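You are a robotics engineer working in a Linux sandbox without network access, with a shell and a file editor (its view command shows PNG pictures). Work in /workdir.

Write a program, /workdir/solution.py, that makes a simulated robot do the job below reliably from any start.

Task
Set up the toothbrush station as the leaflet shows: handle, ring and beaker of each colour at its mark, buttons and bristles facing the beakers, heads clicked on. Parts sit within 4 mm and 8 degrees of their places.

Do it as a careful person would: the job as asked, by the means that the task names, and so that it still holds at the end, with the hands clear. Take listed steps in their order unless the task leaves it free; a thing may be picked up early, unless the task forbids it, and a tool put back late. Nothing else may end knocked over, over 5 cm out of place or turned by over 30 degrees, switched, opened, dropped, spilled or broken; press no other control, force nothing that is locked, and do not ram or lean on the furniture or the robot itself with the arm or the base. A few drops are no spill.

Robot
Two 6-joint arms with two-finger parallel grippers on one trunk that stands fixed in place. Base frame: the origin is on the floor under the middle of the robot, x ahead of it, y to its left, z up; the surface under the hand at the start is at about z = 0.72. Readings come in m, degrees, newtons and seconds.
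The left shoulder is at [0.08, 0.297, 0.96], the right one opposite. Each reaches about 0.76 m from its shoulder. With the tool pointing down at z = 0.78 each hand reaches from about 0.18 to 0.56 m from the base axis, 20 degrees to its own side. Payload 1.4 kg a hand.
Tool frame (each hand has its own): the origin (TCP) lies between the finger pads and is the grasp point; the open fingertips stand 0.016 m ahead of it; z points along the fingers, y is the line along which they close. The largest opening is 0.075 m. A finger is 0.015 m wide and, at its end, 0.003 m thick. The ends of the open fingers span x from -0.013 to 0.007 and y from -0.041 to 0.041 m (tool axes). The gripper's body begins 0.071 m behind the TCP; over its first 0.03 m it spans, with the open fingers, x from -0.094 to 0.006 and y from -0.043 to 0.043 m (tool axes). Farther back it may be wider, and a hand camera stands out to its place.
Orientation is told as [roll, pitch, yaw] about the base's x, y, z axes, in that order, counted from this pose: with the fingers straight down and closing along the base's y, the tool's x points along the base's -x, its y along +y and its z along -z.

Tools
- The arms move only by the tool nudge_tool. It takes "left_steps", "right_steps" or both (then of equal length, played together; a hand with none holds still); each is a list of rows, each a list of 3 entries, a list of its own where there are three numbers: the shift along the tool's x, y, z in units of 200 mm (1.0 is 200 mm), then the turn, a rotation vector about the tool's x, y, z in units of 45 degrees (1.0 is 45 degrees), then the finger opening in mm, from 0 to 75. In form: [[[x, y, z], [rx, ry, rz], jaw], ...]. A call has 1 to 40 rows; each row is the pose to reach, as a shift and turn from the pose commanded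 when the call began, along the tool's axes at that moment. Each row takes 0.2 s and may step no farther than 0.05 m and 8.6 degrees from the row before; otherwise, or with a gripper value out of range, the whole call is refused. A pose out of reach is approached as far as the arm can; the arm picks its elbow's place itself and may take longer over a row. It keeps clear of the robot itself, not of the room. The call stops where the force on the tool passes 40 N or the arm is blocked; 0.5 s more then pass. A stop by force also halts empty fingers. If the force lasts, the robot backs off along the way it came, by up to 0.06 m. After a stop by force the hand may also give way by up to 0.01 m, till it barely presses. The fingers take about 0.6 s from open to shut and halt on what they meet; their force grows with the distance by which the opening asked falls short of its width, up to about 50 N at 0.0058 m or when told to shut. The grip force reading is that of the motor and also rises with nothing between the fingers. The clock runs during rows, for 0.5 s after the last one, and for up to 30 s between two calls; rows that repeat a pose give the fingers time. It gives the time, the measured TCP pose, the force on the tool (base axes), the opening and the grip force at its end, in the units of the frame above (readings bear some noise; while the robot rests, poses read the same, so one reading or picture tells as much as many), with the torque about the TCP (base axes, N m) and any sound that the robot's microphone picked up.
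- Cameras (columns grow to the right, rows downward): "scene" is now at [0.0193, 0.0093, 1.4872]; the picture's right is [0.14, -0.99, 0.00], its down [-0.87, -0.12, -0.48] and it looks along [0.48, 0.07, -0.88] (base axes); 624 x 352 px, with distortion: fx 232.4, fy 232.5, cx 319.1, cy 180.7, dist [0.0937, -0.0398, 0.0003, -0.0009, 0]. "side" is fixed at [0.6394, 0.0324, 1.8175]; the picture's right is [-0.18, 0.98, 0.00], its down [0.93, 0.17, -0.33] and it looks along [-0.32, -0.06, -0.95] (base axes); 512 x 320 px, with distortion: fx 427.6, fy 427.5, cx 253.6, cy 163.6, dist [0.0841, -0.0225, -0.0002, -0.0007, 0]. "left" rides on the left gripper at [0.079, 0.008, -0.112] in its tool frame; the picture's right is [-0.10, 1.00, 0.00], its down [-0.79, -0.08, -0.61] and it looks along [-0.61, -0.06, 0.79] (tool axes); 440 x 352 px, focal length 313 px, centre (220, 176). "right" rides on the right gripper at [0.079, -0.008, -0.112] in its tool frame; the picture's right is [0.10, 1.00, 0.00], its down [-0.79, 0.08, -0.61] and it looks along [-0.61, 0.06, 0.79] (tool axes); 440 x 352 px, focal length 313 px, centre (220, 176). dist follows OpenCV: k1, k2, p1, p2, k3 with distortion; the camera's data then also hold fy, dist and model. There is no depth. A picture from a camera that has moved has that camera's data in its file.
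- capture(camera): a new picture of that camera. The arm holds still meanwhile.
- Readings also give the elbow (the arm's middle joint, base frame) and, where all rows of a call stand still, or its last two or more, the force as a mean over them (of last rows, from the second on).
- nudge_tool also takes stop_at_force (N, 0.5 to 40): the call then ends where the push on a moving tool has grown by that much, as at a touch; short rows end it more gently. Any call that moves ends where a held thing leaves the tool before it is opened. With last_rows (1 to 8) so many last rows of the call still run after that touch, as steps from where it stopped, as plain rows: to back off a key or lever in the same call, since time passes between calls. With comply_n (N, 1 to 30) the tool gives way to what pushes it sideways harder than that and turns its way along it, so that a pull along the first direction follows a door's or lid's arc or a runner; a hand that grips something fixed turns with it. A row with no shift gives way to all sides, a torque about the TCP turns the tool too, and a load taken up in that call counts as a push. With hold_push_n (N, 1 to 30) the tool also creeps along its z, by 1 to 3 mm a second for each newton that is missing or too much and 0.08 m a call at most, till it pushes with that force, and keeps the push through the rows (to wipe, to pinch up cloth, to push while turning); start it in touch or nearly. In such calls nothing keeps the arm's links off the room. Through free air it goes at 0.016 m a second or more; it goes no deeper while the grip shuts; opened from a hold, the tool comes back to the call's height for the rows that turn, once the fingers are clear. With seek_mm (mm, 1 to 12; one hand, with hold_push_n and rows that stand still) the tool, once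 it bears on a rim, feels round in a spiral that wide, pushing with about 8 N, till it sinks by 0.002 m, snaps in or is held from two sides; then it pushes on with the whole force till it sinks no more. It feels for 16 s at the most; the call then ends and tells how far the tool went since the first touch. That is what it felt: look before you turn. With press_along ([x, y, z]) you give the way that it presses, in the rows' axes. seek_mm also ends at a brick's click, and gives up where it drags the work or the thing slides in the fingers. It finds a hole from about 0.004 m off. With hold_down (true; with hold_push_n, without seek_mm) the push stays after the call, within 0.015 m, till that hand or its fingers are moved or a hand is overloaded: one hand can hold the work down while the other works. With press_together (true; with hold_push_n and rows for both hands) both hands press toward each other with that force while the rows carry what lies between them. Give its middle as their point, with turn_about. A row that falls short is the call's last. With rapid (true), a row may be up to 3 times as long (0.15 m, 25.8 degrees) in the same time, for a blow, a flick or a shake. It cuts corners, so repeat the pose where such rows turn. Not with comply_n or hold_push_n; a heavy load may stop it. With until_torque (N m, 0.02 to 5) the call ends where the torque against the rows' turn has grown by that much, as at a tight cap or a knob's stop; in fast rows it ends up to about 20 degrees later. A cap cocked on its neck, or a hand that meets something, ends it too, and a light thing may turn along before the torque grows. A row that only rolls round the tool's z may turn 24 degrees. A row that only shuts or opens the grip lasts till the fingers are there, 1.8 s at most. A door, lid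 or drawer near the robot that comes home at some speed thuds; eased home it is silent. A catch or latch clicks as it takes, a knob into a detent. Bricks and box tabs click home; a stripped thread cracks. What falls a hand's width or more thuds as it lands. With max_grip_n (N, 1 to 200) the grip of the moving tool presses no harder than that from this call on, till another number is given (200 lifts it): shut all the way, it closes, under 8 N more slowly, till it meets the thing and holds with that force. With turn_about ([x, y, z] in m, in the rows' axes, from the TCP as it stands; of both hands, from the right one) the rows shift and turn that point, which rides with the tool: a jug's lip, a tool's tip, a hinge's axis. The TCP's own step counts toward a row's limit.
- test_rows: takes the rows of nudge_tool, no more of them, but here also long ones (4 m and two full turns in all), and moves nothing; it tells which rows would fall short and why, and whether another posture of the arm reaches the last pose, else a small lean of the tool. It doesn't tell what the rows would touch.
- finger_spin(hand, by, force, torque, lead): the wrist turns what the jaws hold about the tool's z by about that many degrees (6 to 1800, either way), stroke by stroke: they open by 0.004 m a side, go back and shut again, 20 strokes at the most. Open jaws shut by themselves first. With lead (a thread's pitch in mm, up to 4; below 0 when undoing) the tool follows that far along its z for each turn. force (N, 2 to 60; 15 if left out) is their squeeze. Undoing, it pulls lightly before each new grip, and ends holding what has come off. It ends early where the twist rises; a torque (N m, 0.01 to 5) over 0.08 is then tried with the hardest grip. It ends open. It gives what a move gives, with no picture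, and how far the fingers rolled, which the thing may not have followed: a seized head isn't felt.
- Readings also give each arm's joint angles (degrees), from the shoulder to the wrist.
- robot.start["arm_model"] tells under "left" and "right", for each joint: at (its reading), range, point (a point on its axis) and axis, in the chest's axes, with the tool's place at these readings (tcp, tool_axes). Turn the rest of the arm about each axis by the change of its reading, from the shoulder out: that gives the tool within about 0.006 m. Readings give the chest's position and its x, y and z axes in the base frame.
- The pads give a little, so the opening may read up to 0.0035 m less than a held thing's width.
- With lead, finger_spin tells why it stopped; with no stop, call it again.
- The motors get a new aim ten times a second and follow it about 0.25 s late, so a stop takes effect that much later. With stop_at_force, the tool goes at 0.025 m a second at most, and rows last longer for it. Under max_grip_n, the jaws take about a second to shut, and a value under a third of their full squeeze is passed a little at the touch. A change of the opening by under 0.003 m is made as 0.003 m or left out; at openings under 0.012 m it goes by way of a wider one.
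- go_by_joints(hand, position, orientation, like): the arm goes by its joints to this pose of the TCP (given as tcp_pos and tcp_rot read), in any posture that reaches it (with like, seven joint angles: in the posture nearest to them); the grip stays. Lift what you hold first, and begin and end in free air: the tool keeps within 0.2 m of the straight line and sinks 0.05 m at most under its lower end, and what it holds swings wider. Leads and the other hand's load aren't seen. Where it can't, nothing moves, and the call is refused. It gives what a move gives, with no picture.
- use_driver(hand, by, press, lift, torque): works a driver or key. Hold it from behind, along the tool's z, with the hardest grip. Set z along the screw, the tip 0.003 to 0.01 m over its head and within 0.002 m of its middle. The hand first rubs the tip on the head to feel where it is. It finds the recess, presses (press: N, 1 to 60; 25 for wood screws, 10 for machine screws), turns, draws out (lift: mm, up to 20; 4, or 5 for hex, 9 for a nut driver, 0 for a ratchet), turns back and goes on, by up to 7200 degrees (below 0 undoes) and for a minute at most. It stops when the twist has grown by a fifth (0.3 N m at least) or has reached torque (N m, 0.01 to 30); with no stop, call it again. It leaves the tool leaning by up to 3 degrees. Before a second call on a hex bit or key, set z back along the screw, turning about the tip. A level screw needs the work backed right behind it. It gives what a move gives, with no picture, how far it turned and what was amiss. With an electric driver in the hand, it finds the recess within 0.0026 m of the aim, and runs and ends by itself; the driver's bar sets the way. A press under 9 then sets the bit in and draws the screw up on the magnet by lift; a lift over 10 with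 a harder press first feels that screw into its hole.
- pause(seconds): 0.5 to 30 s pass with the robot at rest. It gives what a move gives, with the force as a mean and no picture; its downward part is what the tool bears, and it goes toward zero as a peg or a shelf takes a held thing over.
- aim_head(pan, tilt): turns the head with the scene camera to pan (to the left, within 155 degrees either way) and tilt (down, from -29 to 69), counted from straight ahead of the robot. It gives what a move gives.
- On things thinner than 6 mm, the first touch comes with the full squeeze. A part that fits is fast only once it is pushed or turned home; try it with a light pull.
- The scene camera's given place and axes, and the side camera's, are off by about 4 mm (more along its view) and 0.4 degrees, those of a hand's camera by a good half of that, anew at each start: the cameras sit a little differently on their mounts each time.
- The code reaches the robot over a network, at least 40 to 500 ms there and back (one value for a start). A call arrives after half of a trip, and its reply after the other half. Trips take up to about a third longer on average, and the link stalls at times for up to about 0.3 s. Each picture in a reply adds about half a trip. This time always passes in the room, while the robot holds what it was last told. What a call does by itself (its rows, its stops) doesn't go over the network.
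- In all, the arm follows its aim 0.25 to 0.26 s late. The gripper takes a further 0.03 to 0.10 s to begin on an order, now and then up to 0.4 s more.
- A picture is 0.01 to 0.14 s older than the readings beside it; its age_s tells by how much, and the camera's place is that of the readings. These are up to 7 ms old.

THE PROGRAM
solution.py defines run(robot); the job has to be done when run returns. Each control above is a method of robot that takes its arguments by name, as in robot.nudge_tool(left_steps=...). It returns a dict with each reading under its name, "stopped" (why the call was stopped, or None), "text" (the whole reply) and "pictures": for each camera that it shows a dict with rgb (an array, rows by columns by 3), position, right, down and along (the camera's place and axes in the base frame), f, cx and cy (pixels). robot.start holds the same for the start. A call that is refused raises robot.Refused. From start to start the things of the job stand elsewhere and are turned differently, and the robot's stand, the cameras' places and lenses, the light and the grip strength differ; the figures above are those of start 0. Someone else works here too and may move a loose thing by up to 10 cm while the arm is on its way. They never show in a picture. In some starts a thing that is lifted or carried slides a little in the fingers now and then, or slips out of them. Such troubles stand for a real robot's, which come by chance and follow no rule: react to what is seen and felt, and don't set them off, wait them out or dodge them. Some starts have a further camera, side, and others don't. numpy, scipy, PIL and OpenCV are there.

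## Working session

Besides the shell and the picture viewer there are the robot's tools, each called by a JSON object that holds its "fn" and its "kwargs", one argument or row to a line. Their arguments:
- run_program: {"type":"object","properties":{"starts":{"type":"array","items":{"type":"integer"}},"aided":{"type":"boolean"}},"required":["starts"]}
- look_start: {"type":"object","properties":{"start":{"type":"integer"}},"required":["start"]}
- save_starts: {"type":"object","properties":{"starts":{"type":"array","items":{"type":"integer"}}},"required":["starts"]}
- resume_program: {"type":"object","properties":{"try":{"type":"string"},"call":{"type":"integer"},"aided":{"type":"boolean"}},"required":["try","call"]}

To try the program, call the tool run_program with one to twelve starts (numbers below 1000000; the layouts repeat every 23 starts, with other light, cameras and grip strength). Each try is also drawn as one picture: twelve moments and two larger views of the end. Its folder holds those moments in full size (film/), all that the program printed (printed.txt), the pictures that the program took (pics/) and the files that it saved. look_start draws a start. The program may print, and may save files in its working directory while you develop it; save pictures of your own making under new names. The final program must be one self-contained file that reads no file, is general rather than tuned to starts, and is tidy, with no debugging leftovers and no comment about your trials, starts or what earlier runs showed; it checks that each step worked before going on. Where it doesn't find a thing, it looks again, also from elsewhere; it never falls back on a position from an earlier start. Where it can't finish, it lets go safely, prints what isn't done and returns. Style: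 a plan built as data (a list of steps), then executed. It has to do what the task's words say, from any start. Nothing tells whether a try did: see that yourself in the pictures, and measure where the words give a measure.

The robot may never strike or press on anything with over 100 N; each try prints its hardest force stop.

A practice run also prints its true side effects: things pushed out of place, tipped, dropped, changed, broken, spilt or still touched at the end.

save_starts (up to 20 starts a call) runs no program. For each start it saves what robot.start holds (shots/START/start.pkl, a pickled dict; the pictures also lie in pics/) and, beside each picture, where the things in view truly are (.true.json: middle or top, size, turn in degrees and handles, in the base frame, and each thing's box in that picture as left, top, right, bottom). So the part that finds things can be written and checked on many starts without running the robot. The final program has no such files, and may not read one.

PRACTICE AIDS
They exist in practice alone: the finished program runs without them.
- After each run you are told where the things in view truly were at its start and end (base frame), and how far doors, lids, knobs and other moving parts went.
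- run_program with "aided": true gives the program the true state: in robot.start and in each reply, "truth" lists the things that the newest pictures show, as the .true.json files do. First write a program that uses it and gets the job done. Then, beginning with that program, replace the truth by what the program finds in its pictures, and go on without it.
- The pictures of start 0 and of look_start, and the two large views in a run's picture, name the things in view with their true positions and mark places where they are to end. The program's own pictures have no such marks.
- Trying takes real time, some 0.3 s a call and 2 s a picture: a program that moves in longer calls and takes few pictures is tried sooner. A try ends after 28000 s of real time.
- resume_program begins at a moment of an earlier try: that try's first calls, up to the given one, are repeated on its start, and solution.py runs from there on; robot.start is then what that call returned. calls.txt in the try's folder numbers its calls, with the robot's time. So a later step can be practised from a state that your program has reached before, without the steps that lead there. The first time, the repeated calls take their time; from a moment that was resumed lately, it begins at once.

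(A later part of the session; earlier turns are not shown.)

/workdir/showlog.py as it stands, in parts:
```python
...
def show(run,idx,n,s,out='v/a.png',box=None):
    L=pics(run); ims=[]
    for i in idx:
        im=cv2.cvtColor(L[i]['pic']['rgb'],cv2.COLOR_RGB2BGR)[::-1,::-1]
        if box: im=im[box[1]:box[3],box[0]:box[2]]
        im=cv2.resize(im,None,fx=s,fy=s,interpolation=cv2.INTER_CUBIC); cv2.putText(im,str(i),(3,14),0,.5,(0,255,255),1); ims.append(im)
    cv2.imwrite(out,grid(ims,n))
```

```bash
cd /workdir; cat fitbase.py anakin.py showlog.py view.py; cat shots/0/pics/000_scene.true.json | head -120
```

```text
import pickle,cv2,numpy as np,sys
from scipy.spatial.transform import Rotation as Rot
from view import grid
np.set_printoptions(precision=2,suppress=True,linewidth=170)
names='pitch hp top yfront py pw pd ry rr recy recr discr discz sy0 sy1 sw W'.split()
D0=np.array([74,16,34,18,40,24.6,20.6,40,13.6,-28.5,25,20,12,20.2,27.7,24,62])*1e-3
def model(D):
    d=dict(zip(names,D)); C=[]
    def poly(P,kind,n=6):
        P=np.array(P); Q=np.roll(P,-1,0)
        for a,b in zip(P,Q): line(a,b,kind,n)
    def line(a,b,kind,n):
        a,b=np.array(a),np.array(b)
        for t in np.linspace(.2,.8,n) if n<10 else np.linspace(.03,.97,n): C.append((a+(b-a)*t,(b-a)/np.linalg.norm(b-a),kind))
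    def circ(x,y,z,r,kind,n=32):
        for a in np.arange(n)*2*np.pi/n: C.append((np.array([x+r*np.cos(a),y+r*np.sin(a),z]),np.array([-np.sin(a),np.cos(a),0]),kind))
    def rect(x,y0,y1,w,z,kind): poly([(x-w/2,y0,z),(x+w/2,y0,z),(x+w/2,y1,z),(x-w/2,y1,z)],kind,5)
    for k in range(4):
        x=(k-1.5)*d['pitch']
        circ(x,d['recy'],d['discz'],d['discr'],0); circ(x,d['recy'],d['hp'],d['recr'],1)
        rect(x,d['sy0'],d['sy1'],d['sw'],d['top'],0); rect(x,d['py']-d['pd']/2,d['py']+d['pd']/2,d['pw'],d['top'],1)
        if k<3: circ(x+d['pitch']/2,d['ry'],d['top'],d['rr'],1,20)
    W=d['W']
    line((-.148,-W,d['hp']),(.148,-W,d['hp']),2,40); line((.148,-W,d['hp']),(.148,0,d['hp']),2,12); line((-.148,0,d['hp']),(-.148,-W,d['hp']),2,12)
    line((.148,d['yfront'],d['top']),(.148,W,d['top']),2,10);line((.148,W,d['top']),(-.148,W,d['top']),2,40);line((-.148,W,d['top']),(-.148,d['yfront'],d['top']),2,10)
    return np.array([c[0] for c in C]),np.array([c[1] for c in C]),np.array([c[2] for c in C])
def proj(R,t,X):
    q=(X-t)@R; return q[:,:2]/q[:,2:]*312.6+[219.5,175.5]
def samp(im,P): return cv2.remap(im,P[...,0].astype('f4'),P[...,1].astype('f4'),cv2.INTER_CUBIC,borderMode=cv2.BORDER_REPLICATE)
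def measure(im,R,t,X,T,K,rng):
    uv=proj(R,t,X); tg=proj(R,t,X+T*1e-4)-uv; tg/=np.linalg.norm(tg,axis=1)[:,None]; n=np.c_[-tg[:,1],tg[:,0]]  # outward
    s=np.arange(-rng-2,rng+2.01,.25)
    pr=sum(samp(im,uv[:,None]+s[None,:,None]*n[:,None]+k*tg[:,None]) for k in (-1,0,1))/3
    mn=pr.min(2); ch=pr.max(2)-mn
    sig=np.where((K==0)[:,None],-ch+0*mn,np.where((K==1)[:,None],mn,-mn))
    g=np.zeros_like(sig); g[:,3:-3]=sig[:,6:]-sig[:,:-6]; g[:,:8]=0; g[:,-8:]=0
    i=g.argmax(1); r=np.arange(len(i)); i=np.clip(i,1,len(s)-2)
    a,b,c=g[r,i-1],g[r,i],g[r,i+1]; off=s[i]+.25*np.clip(.5*(a-c)/(a-2*b+c-1e-6),-.5,.5)
    dark=(pr.max(2).min(1)<75)&(K!=1) | (K==1)&(mn[:,-1]<90)
    ok=(b>10)&(a>0)&(c>0)&(uv>4).all(1)&(uv<[436,348]).all(1)&~dark
    return uv+off[:,None]*n,n,ok
def blobs(rgb):
    hsv=cv2.cvtColor(rgb,cv2.COLOR_RGB2HSV_FULL).astype(float); H=hsv[...,0]*360/256; S=hsv[...,1]/255; V=hsv[...,2]
    return [(abs((H-h+180)%360-180)<w)&(S>s)&(V>110) for h,w,s in ((208,20,.4),(345,22,.2),(120,35,.25),(47,9,.6))]
def fit_view(P,c,yaw,D=D0):
    Rb=Rot.from_euler('z',yaw,degrees=True).as_matrix()
    R0=Rb.T@np.array([P['right'],P['down'],P['along']]).T; t=Rb.T@(P['position']-c)
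    R0=Rot.from_matrix(R0).as_matrix()
    im=cv2.GaussianBlur(P['rgb'].astype('f4'),(0,0),.6)
    X,T,K=model(D); M=blobs(P['rgb'])
    a=np.arange(12)*np.pi/6
    pts=np.array([[( (k-1.5)*.074+r*np.cos(b),-.0285+r*np.sin(b),.012) for b in a for r in (.008,.017)]+[((k-1.5)*.074+x,.024,.034) for x in np.linspace(-.01,.01,12)] for k in range(4)])
    best=(-1,)
    Ms=[cv2.GaussianBlur(m.astype('f4'),(0,0),2) for m in M]
    for rz in np.radians(np.arange(-9,10,1.5)):
      R=R0@Rot.from_rotvec([0,0,rz]).as_matrix(); g=np.mgrid[-45:46:3,-45:46:3].reshape(2,-1).T
      sc=sum(cv2.remap(Ms[k],*(lambda q:(q[...,0].astype('f4'),q[...,1].astype('f4')))(proj(R,t,pts[k])[None]+g[:,None]),cv2.INTER_LINEAR).sum(1) for k in range(4))
      i=sc.argmax()
      if sc[i]>best[0]: best=(sc[i],R@Rot.from_rotvec([g[i,1]/312,-g[i,0]/312,0]).as_matrix())
    R=best[1]
    for rng in (6,5,4,3,3,2,2,2):
        m,n,ok=measure(im,R,t,X,T,K,rng)
        if rng>4: ok&=K==0
        for it in range(3):
            r,J=rj(R,t,X[ok],m[ok],n[ok]); w=1/(1+(r/(rng*.25))**2)
            dx=-np.linalg.solve(J.T@(J*w[:,None])+np.diag([1e2]*3+[1e4]*3),J.T@(w*r)); R=R@Rot.from_rotvec(dx[:3]).as_matrix(); t=t+dx[3:]
    return dict(R=R,t=t,im=im,Rb=Rb,c=c,rms=np.median(abs(r)),n=ok.sum())
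def rj(R,t,X,m,n):
    f=lambda R,t:((proj(R,t,X)-m)*n).sum(1); r=f(R,t); e=1e-6
    return r,np.array([(f(R@Rot.from_rotvec(v*e).as_matrix(),t)-r)/e for v in np.eye(3)]+[(f(R,t+v*e)-r)/e for v in np.eye(3)]).T
if __name__=='__main__':
    L=[e for e in pickle.load(open('runs/006_start1/log.pkl','rb')) if e['tag']=='view']
    V=[fit_view(e['pic'],np.array([.38,-.003,.72]),-121) for e in L]
    print([(round(v['rms'],2),int(v['n'])) for v in V])
    for part in (V[:20],V[20:]):
      D=D0.copy(); use=[v for v in part if v['rms']<.5]
      for it in range(8):
        X,T,K=model(D); dX=[(model(D+1e-6*e)[0]-X) for e in np.eye(len(D))]; A=np.eye(len(D))*1e4; b=np.zeros(len(D)); st=[]
        for v in use:
            m,n,ok=measure(v['im'],v['R'],v['t'],X,T,K,2); r,J=rj(v['R'],v['t'],X[ok],m[ok],n[ok])
            JD=np.array([(((proj(v['R'],v['t'],(X+d)[ok])-m[ok])*n[ok]).sum(1)-r)/1e-6 for d in dX]).T
            w=1/(1+(r/.4)**2); Hc=np.linalg.inv(J.T@(J*w[:,None])); B=J.T@(JD*w[:,None]); gc=J.T@(w*r)
            A+=JD.T@(JD*w[:,None])-B.T@Hc@B; b+=JD.T@(w*r)-B.T@Hc@gc; st.append((Hc,B,gc)); v['rms']=np.median(abs(r))
        A[2,2]+=1e12; dD=-np.linalg.solve(A,b); D+=dD
        for v,(Hc,B,gc) in zip(use,st):
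            dx=-Hc@(gc+B@dD); v['R']=v['R']@Rot.from_rotvec(dx[:3]).as_matrix(); v['t']=v['t']+dx[3:]
      print({k:round(float(x)*1000,2) for k,x in zip(names,D)},np.mean([v['rms'] for v in use]))
    pickle.dump([(e['h'],e['r'],{k:x for k,x in e['pic'].items() if k!='rgb'},v['Rb']@v['R'],v['Rb']@v['t']+v['c'],v['rms']) for e,v in zip(L,V)],open('v/views1.pkl','wb'))
import pickle,numpy as np,sys
from kin import *
from scipy.optimize import least_squares
np.set_printoptions(precision=2,suppress=True,linewidth=170)
V=pickle.load(open(sys.argv[1],'rb')); M=pickle.load(open('shots/1/start.pkl','rb'))['arm_model']
J=[0,1,3,4,5,6]
def axes(m,q,chest=np.array([0,0,.96])):
    R=np.eye(3); t=np.zeros(3); out=[]
    for a,p,ax,qq in zip(m['at'],m['point'],m['axis'],q):
        p=np.array(p); out.append((R@p+t+chest,R@np.array(ax)))
        Ri=Rot.from_rotvec(np.array(ax)*np.radians(qq-a)).as_matrix(); t=t+R@(p-Ri@p); R=R@Ri
    return [out[j] for j in J]
for h in ('left','right'):
    rows=[]
    for hh,r,P,R,t,rms in V:
        if hh!=h: continue
        Rr=Rot.from_matrix(np.array([P['right'],P['down'],P['along']]).T).as_matrix(); q=np.array(r[h+'_joint angles'])
        A=axes(M[h],q); tcp=np.array(r[h+'_tcp_pos']); Rt=rpy(*r[h+'_tcp_rot'])
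        ms=[((A[1][0]+A[2][0])/2,.9),((A[2][0]+A[3][0])/2,1.),(A[4][0],.5),(tcp+Rt@[-.04,0,-.09],.7)]
        tau=np.array([0]+[sum(np.cross(c-A[j][0],[0,0,-9.8*m])@A[j][1] for c,m in ms[min(j-1,3):]) for j in range(1,6)])
        rows.append((Rr,P['position'],R,t,A,tau,Rt,q))
    def res(x,mask):
        x=x*mask; out=[]
        for Rr,pr,R,t,A,tau,Rt,q in rows:
            Rc=Rot.from_rotvec(Rt@x[6:9]).as_matrix()@Rr; pc=pr+Rt@x[9:12]
            for j in range(5,-1,-1):
                Q=Rot.from_rotvec(A[j][1]*(x[j]+x[12+j]*tau[j])).as_matrix(); Rc=Q@Rc; pc=A[j][0]+Q@(pc-A[j][0])
            pc=pc+x[18:21]; Q=Rot.from_rotvec(x[21:24]).as_matrix(); Rc=Q@Rc; pc=Q@(pc-[.38,0,.72])+[.38,0,.72]
            f=np.array([0,0,.25])
            out.append(np.r_[np.degrees(Rot.from_matrix(R@Rc.T).as_rotvec())*3,(t+R@f-pc-Rc@f)*1000])
        return np.array(out)
    for name,idx in (('joints',range(6)),('+mount',range(12)),('+grav',range(18)),('j+m+shift',list(range(12))+[18,19,20]),('j+m+g+shift',range(21)),('all',range(24))):
        mask=np.zeros(24); mask[list(idx)]=1
        s=least_squares(lambda x:np.r_[res(x,mask).ravel(),x*10],np.zeros(24)); x=s.x; e=res(x,mask)
        print(h,name,'rms deg',e[:,:3].std(0)/3,'mm',e[:,3:].std(0)); print('   dq',np.degrees(x[:6]),'mount',np.degrees(x[6:9]),x[9:12]*1000,'grav',np.degrees(x[12:18]),'shift',x[18:21]*1000,np.degrees(x[21:]))
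import pickle,cv2,sys,numpy as np
from view import grid
def pics(run): return [e for e in pickle.load(open(f'runs/{run}/log.pkl','rb')) if 'pic' in e]
def show(run,idx,n,s,out='v/a.png',box=None):
    L=pics(run); ims=[]
    for i in idx:
        im=cv2.cvtColor(L[i]['pic']['rgb'],cv2.COLOR_RGB2BGR)[::-1,::-1]
        if box: im=im[box[1]:box[3],box[0]:box[2]]
        im=cv2.resize(im,None,fx=s,fy=s,interpolation=cv2.INTER_CUBIC); cv2.putText(im,str(i),(3,14),0,.5,(0,255,255),1); ims.append(im)
    cv2.imwrite(out,grid(ims,n))
import sys, cv2, numpy as np
def up(p, s=3, box=None):
    im=cv2.imread(p)
    if box: im=im[box[1]:box[3],box[0]:box[2]]
    return cv2.resize(im,None,fx=s,fy=s,interpolation=cv2.INTER_CUBIC)
def grid(ims, n):
    h=max(i.shape[0] for i in ims); w=max(i.shape[1] for i in ims)
    rows=(len(ims)+n-1)//n
    G=np.zeros((rows*h,n*w,3),np.uint8)
    for k,i in enumerate(ims):
        G[k//n*h:k//n*h+i.shape[0],k%n*w:k%n*w+i.shape[1]]=i
    return G
if __name__=='__main__':
    # out n scale files...
    out,n,s=sys.argv[1],int(sys.argv[2]),float(sys.argv[3])
    ims=[]
    for f in sys.argv[4:]:
        box=None
        if ':' in f:
            f,b=f.split(':'); box=[int(x) for x in b.split(',')]
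        i=up(f,s,box); cv2.putText(i,f.split('/')[-1][:-4],(3,14),0,.5,(0,255,255),1); ims.append(i)
    cv2.imwrite(out,grid(ims,n))
{"time_s": 0.0, "things": [{"name": "toothbrush station base", "centre": [0.414, 0.006, 0.737], "size": [0.296, 0.124, 0.034], "yaw": -100.0, "tilt": 0, "foot_top_z": [0.72, 0.754], "box": [290, 159, 378, 213]}, {"name": "blue brush handle", "centre": [0.47, 0.284, 0.796], "size": [0.024, 0.02, 0.143], "yaw": -90.0, "tilt": 0, "foot_top_z": [0.725, 0.868], "box": [255, 145, 266, 165]}, {"name": "blue marker ring", "centre": [0.336, 0.312, 0.729], "size": [0.019, 0.019, 0.008], "yaw": 57.0, "tilt": 0, "foot_top_z": [0.725, 0.733]}, {"name": "pink brush handle", "centre": [0.47, 0.408, 0.796], "size": [0.024, 0.02, 0.143], "yaw": -90.0, "tilt": 0, "foot_top_z": [0.725, 0.868], "box": [223, 149, 233, 161]}, {"name": "pink marker ring", "centre": [0.29, 0.222, 0.729], "size": [0.019, 0.019, 0.008], "yaw": -90.0, "tilt": 0, "foot_top_z": [0.725, 0.733], "box": [265, 207, 271, 213]}, {"name": "green brush handle", "centre": [0.47, 0.222, 0.796], "size": [0.024, 0.02, 0.143], "yaw": -90.0, "tilt": 0, "foot_top_z": [0.725, 0.868], "box": [270, 144, 281, 167]}, {"name": "green marker ring", "centre": [0.309, 0.471, 0.724], "size": [0.019, 0.019, 0.008], "yaw": -50.0, "tilt": 0, "foot_top_z": [0.72, 0.728], "box": [197, 195, 203, 200]}, {"name": "yellow brush handle", "centre": [0.47, 0.346, 0.796], "size": [0.024, 0.02, 0.143], "yaw": -90.0, "tilt": 0, "foot_top_z": [0.725, 0.868], "box": [236, 147, 248, 163]}, {"name": "yellow marker ring", "centre": [0.325, 0.268, 0.729], "size": [0.019, 0.019, 0.008], "yaw": 18.0, "tilt": 0, "foot_top_z": [0.725, 0.733], "box": [254, 196, 261, 202]}, {"name": "blue rinsing beaker", "centre": [0.385, -0.37, 0.764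], "size": [0.055, 0.052, 0.078], "yaw": -90.0, "tilt": 0, "foot_top_z": [0.725, 0.803], "box": [433, 189, 461, 213]}, {"name": "pink rinsing beaker", "centre": [0.29, -0.26, 0.764], "size": [0.055, 0.052, 0.078], "yaw": -90.0, "tilt": 0, "foot_top_z": [0.725, 0.803], "box": [402, 213, 427, 237]}, {"name": "green rinsing beaker", "centre": [0.385, -0.26, 0.764], "size": [0.055, 0.052, 0.078], "yaw": -90.0, "tilt": 0, "foot_top_z": [0.725, 0.803], "box": [401, 186, 425, 209]}, {"name": "yellow rinsing beaker", "centre": [0.29, -0.37, 0.764], "size": [0.055, 0.052, 0.078], "yaw": -90.0, "tilt": 0, "foot_top_z": [0.725, 0.803], "box": [437, 217, 467, 242]}, {"name": "mint toothpaste dispenser", "centre": [0.478, -0.39, 0.779], "size": [0.026, 0.026, 0.108], "yaw": -90.0, "tilt": 0, "foot_top_z": [0.725, 0.833], "box": [441, 166, 463, 185]}, {"name": "sand timer", "centre": [0.429, -0.201, 0.766], "size": [0.026, 0.026, 0.082], "yaw": -154.0, "tilt": 0, "foot_top_z": [0.725, 0.807], "box": [387, 176, 401, 193]}, {"name": "orange toothpaste dispenser", "centre": [0.478, -0.24, 0.779], "size": [0.026, 0.026, 0.108], "yaw": -90.0, "tilt": 0, "foot_top_z": [0.725, 0.833], "box": [398, 161, 414, 181]}]}
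```

```bash
cd /workdir; python view.py v/a.png 1 2 start0/pics/000_scene.png start0/pics/000_side.png; python -c "
from showlog import show
show('008_start1',[0,1,2,3,4,5,6,7,8],3,1.2,'v/b.png')"; ls runs/008_start1 runs/008_start1/film; cat solution.py | sed -n '75,160p'
```

```text
runs/008_start1:
calls.txt
film
film.png
log.pkl
pics
printed.txt
solution.py

runs/008_start1/film:
00_0s.png
01_5s.png
02_11s.png
03_23s.png
04_29s.png
05_34s.png
06_39s.png
07_45s.png
08_51s.png
09_63s.png
10_65s.png
11_65s.png
    arms={h:Arm(robot,h) for h in ('left','right')}
    for h,s in (('left',1),('right',-1)):
        a=arms[h]; a.go([.35,.33*s,1.02],rpy(0,-25,0))
    H=np.array(truth(robot.start,'blue brush')['centre'])
    def shot(a,p,R,tag):
        if not ok(a.h,p,R): print('no',tag,p); return
        a.line(p,R,hold=1); a.cap(tag)
    a=arms['left']
    a.line([H[0]-.08,H[1],.90],rpy(0,-35,0))
    shot(a,[H[0]-.035,H[1],.85],rpy(0,-35,0),'handle')
    shot(a,[H[0]-.035,H[1]+.03,.86],rpy(0,-45,0),'handle')
    shot(a,[H[0]-.06,H[1]+.03,.84],rpy(0,-35,-30),'handle')
    shot(a,[H[0]-.05,H[1]+.0,.90],rpy(0,-10,-30),'handle')
    shot(a,[H[0]-.11,H[1]+.03,.83],rpy(0,-25,0),'head')
    shot(a,[H[0]-.12,H[1]+.03,.82],rpy(0,-40,0),'head')
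    a.line([H[0]-.12,H[1]+.06,.90],rpy(0,-10,-60))
    shot(a,[H[0]-.10,H[1]+.12,.83],rpy(0,-25,-70),'head')
    shot(a,[H[0]-.10,H[1]+.15,.82],rpy(0,-40,-85),'head')
    a.line([H[0]-.12,H[1]+.06,.90],rpy(0,-10,-30))
    Rg=np.array(truth(robot.start,'yellow marker')['centre'])
    shot(a,[Rg[0]-.01,Rg[1],.77],rpy(0,-15,0),'ring')
    shot(a,[Rg[0]-.02,Rg[1],.76],rpy(0,-35,0),'ring')
    a.line([.3,.3,.95],rpy(0,-25,0))
    a=arms['right']
    D=np.array(truth(robot.start,'mint')['centre'])+[0,.075,0]
    a.line([D[0]-.08,D[1],.90],rpy(0,-35,0))
    shot(a,[D[0]-.035,D[1],.85],rpy(0,-35,0),'disp')
    shot(a,[D[0]-.02,D[1]+.07,.87],rpy(0,-25,0),'disp')
    shot(a,[D[0]-.02,D[1]-.07,.86],rpy(0,-35,0),'disp')
    shot(a,[D[0]-.10,D[1],.88],rpy(0,-10,0),'beaker')
    shot(a,[D[0]-.20,D[1],.86],rpy(0,-25,0),'beaker')
    shot(a,[D[0]-.22,D[1]+.04,.85],rpy(0,-35,0),'beaker')
    a.line([.3,-.25,.95],rpy(0,-25,0))
    l=arms['left']; l.line([.40,.10,.86],rpy(0,-30,0))
    for j in (75,30,0):
        l.grip(j); l.line(l.cp,hold=2); l.cap('self')
        a.grip(j); a.line(a.cp,hold=2); a.cap('self')
    l.grip(30); a.grip(75)
    shot(a,[.36,-.08,.95],rpy(0,-40,80),'gripper')
    shot(a,[.33,-.10,.99],rpy(0,-45,80),'gripper')
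    robot.capture(camera='scene')
    dump()
```

View /workdir/v/a.png

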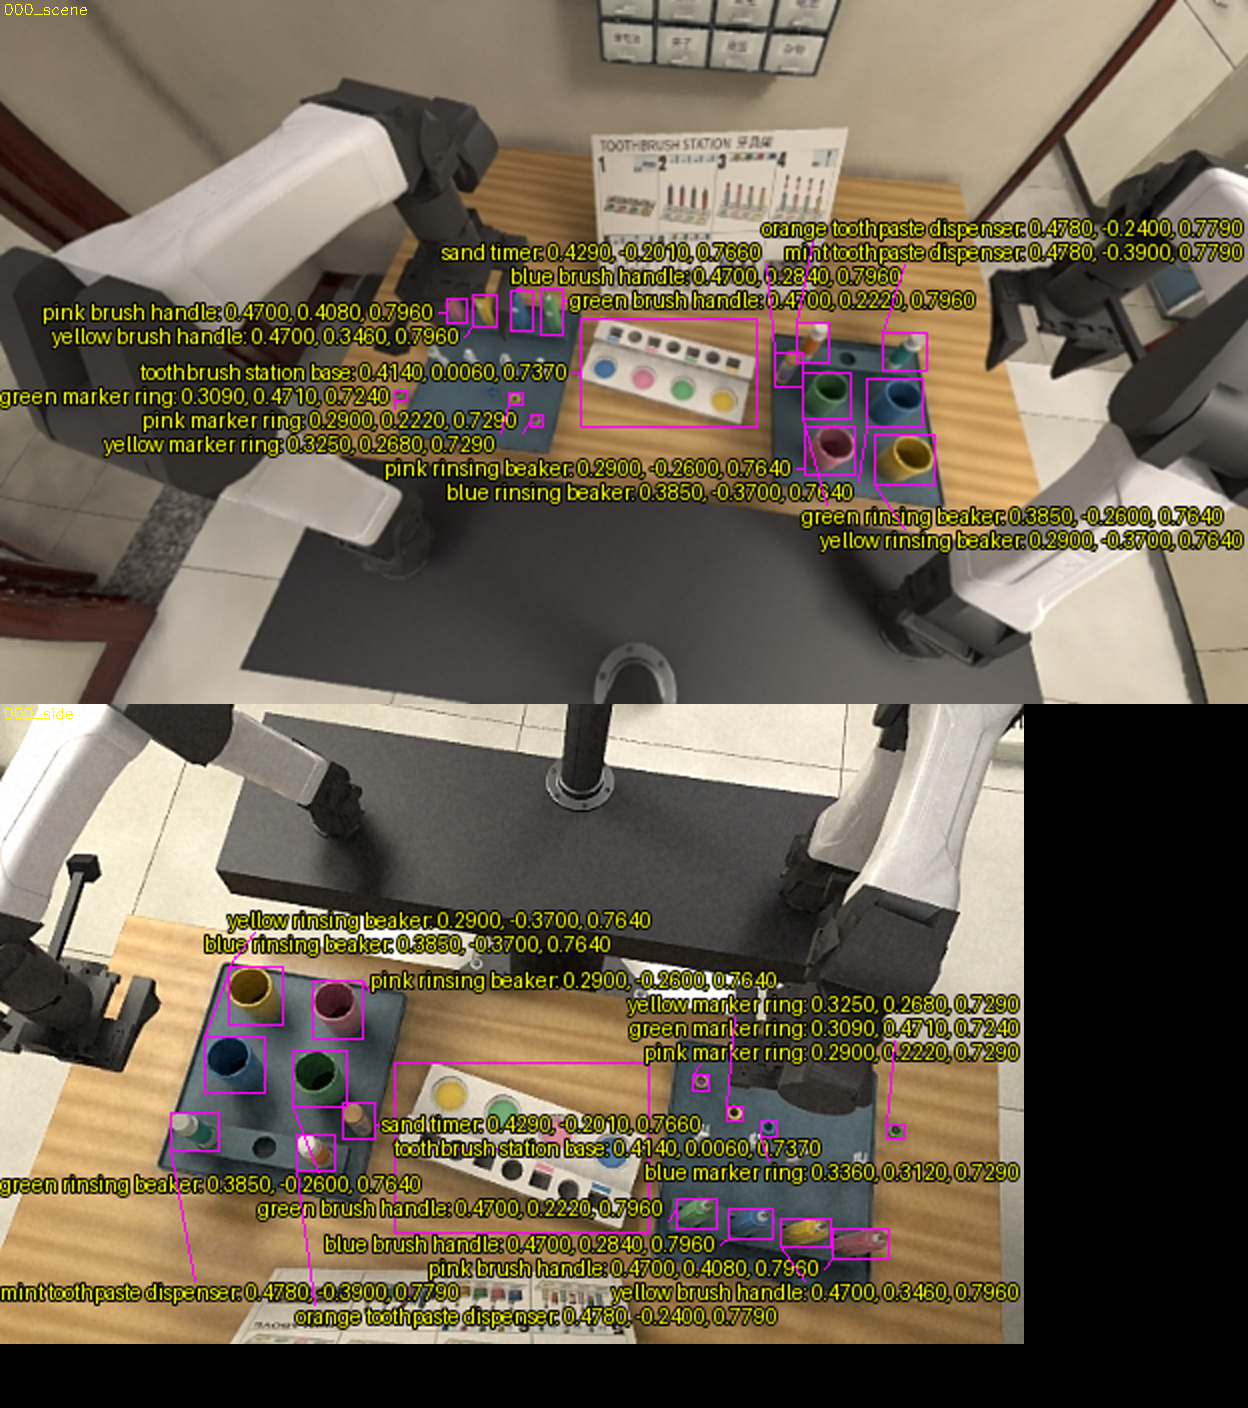

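View /workdir/v/b.png

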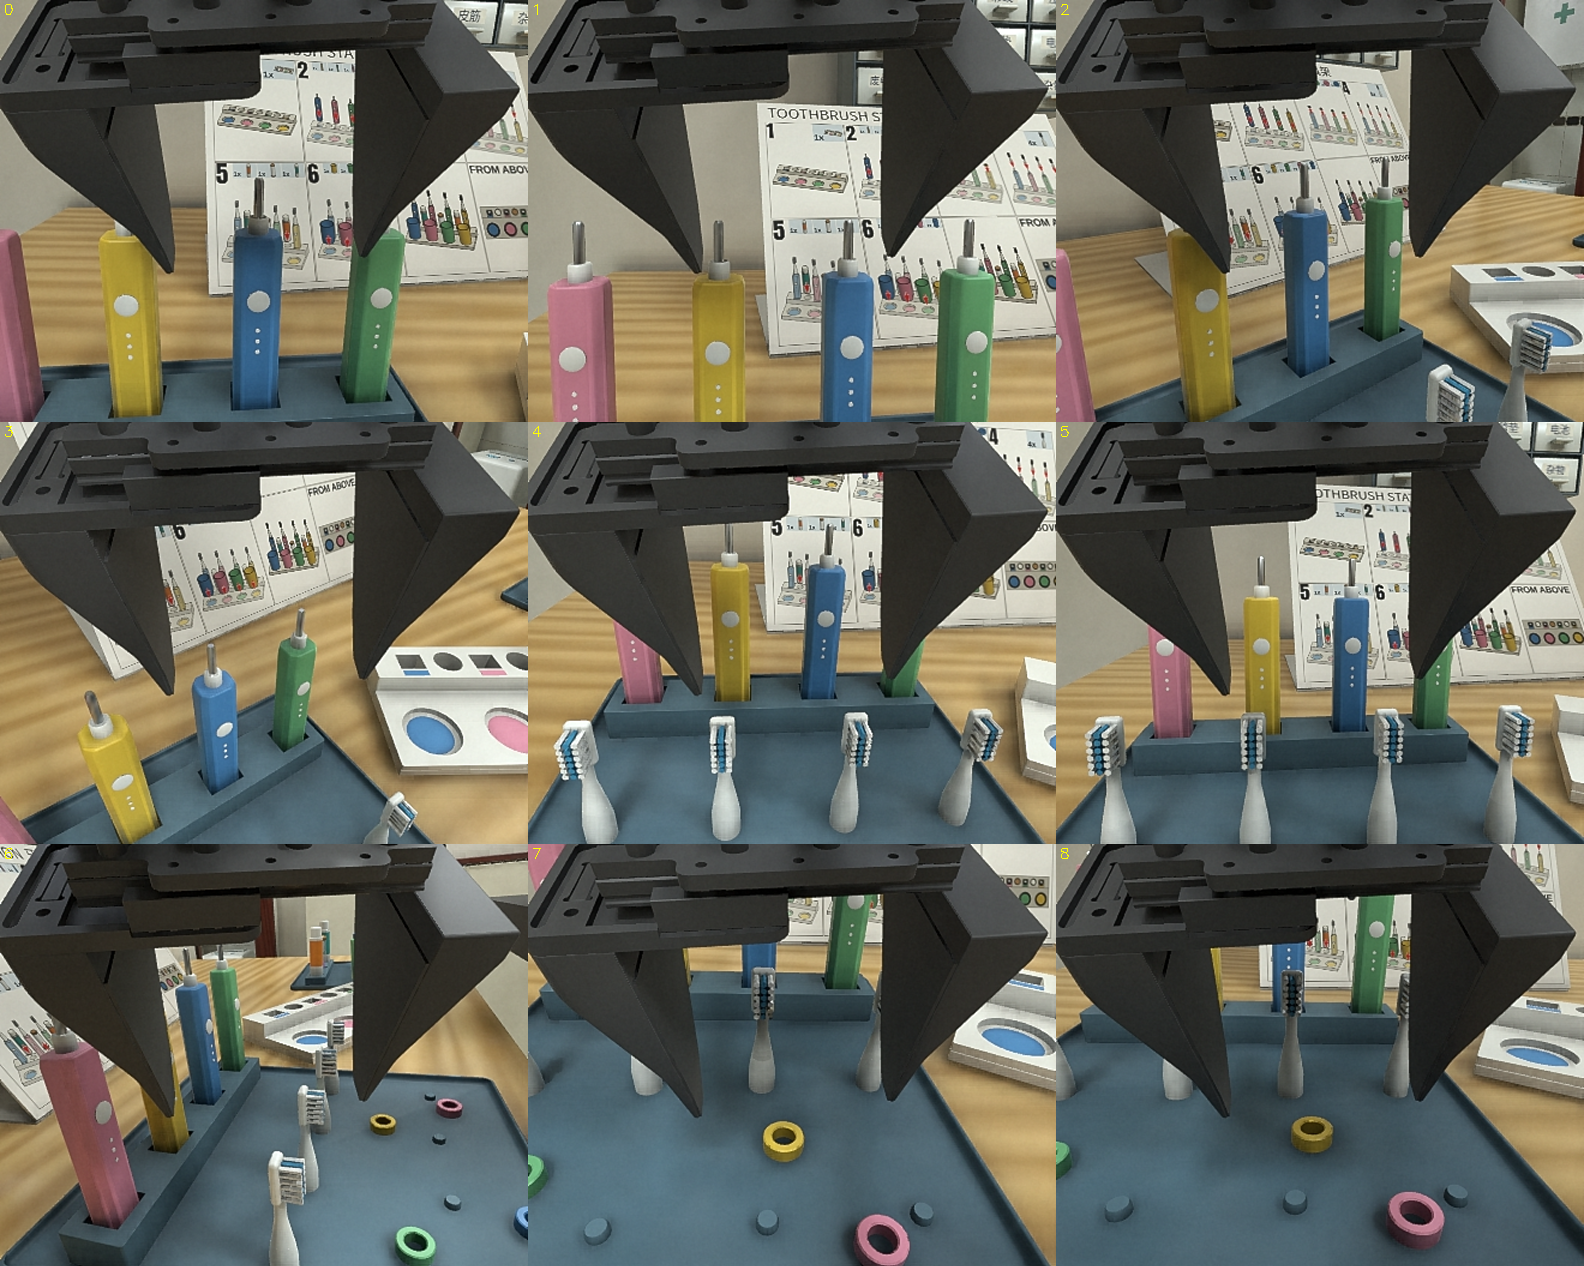

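```bash
cd /workdir; python -c "
from showlog import show
show('008_start0',[9,10,11,12,13,14,18,20,21],3,1.2,'v/b.png')"
```

```text
(no output)
```

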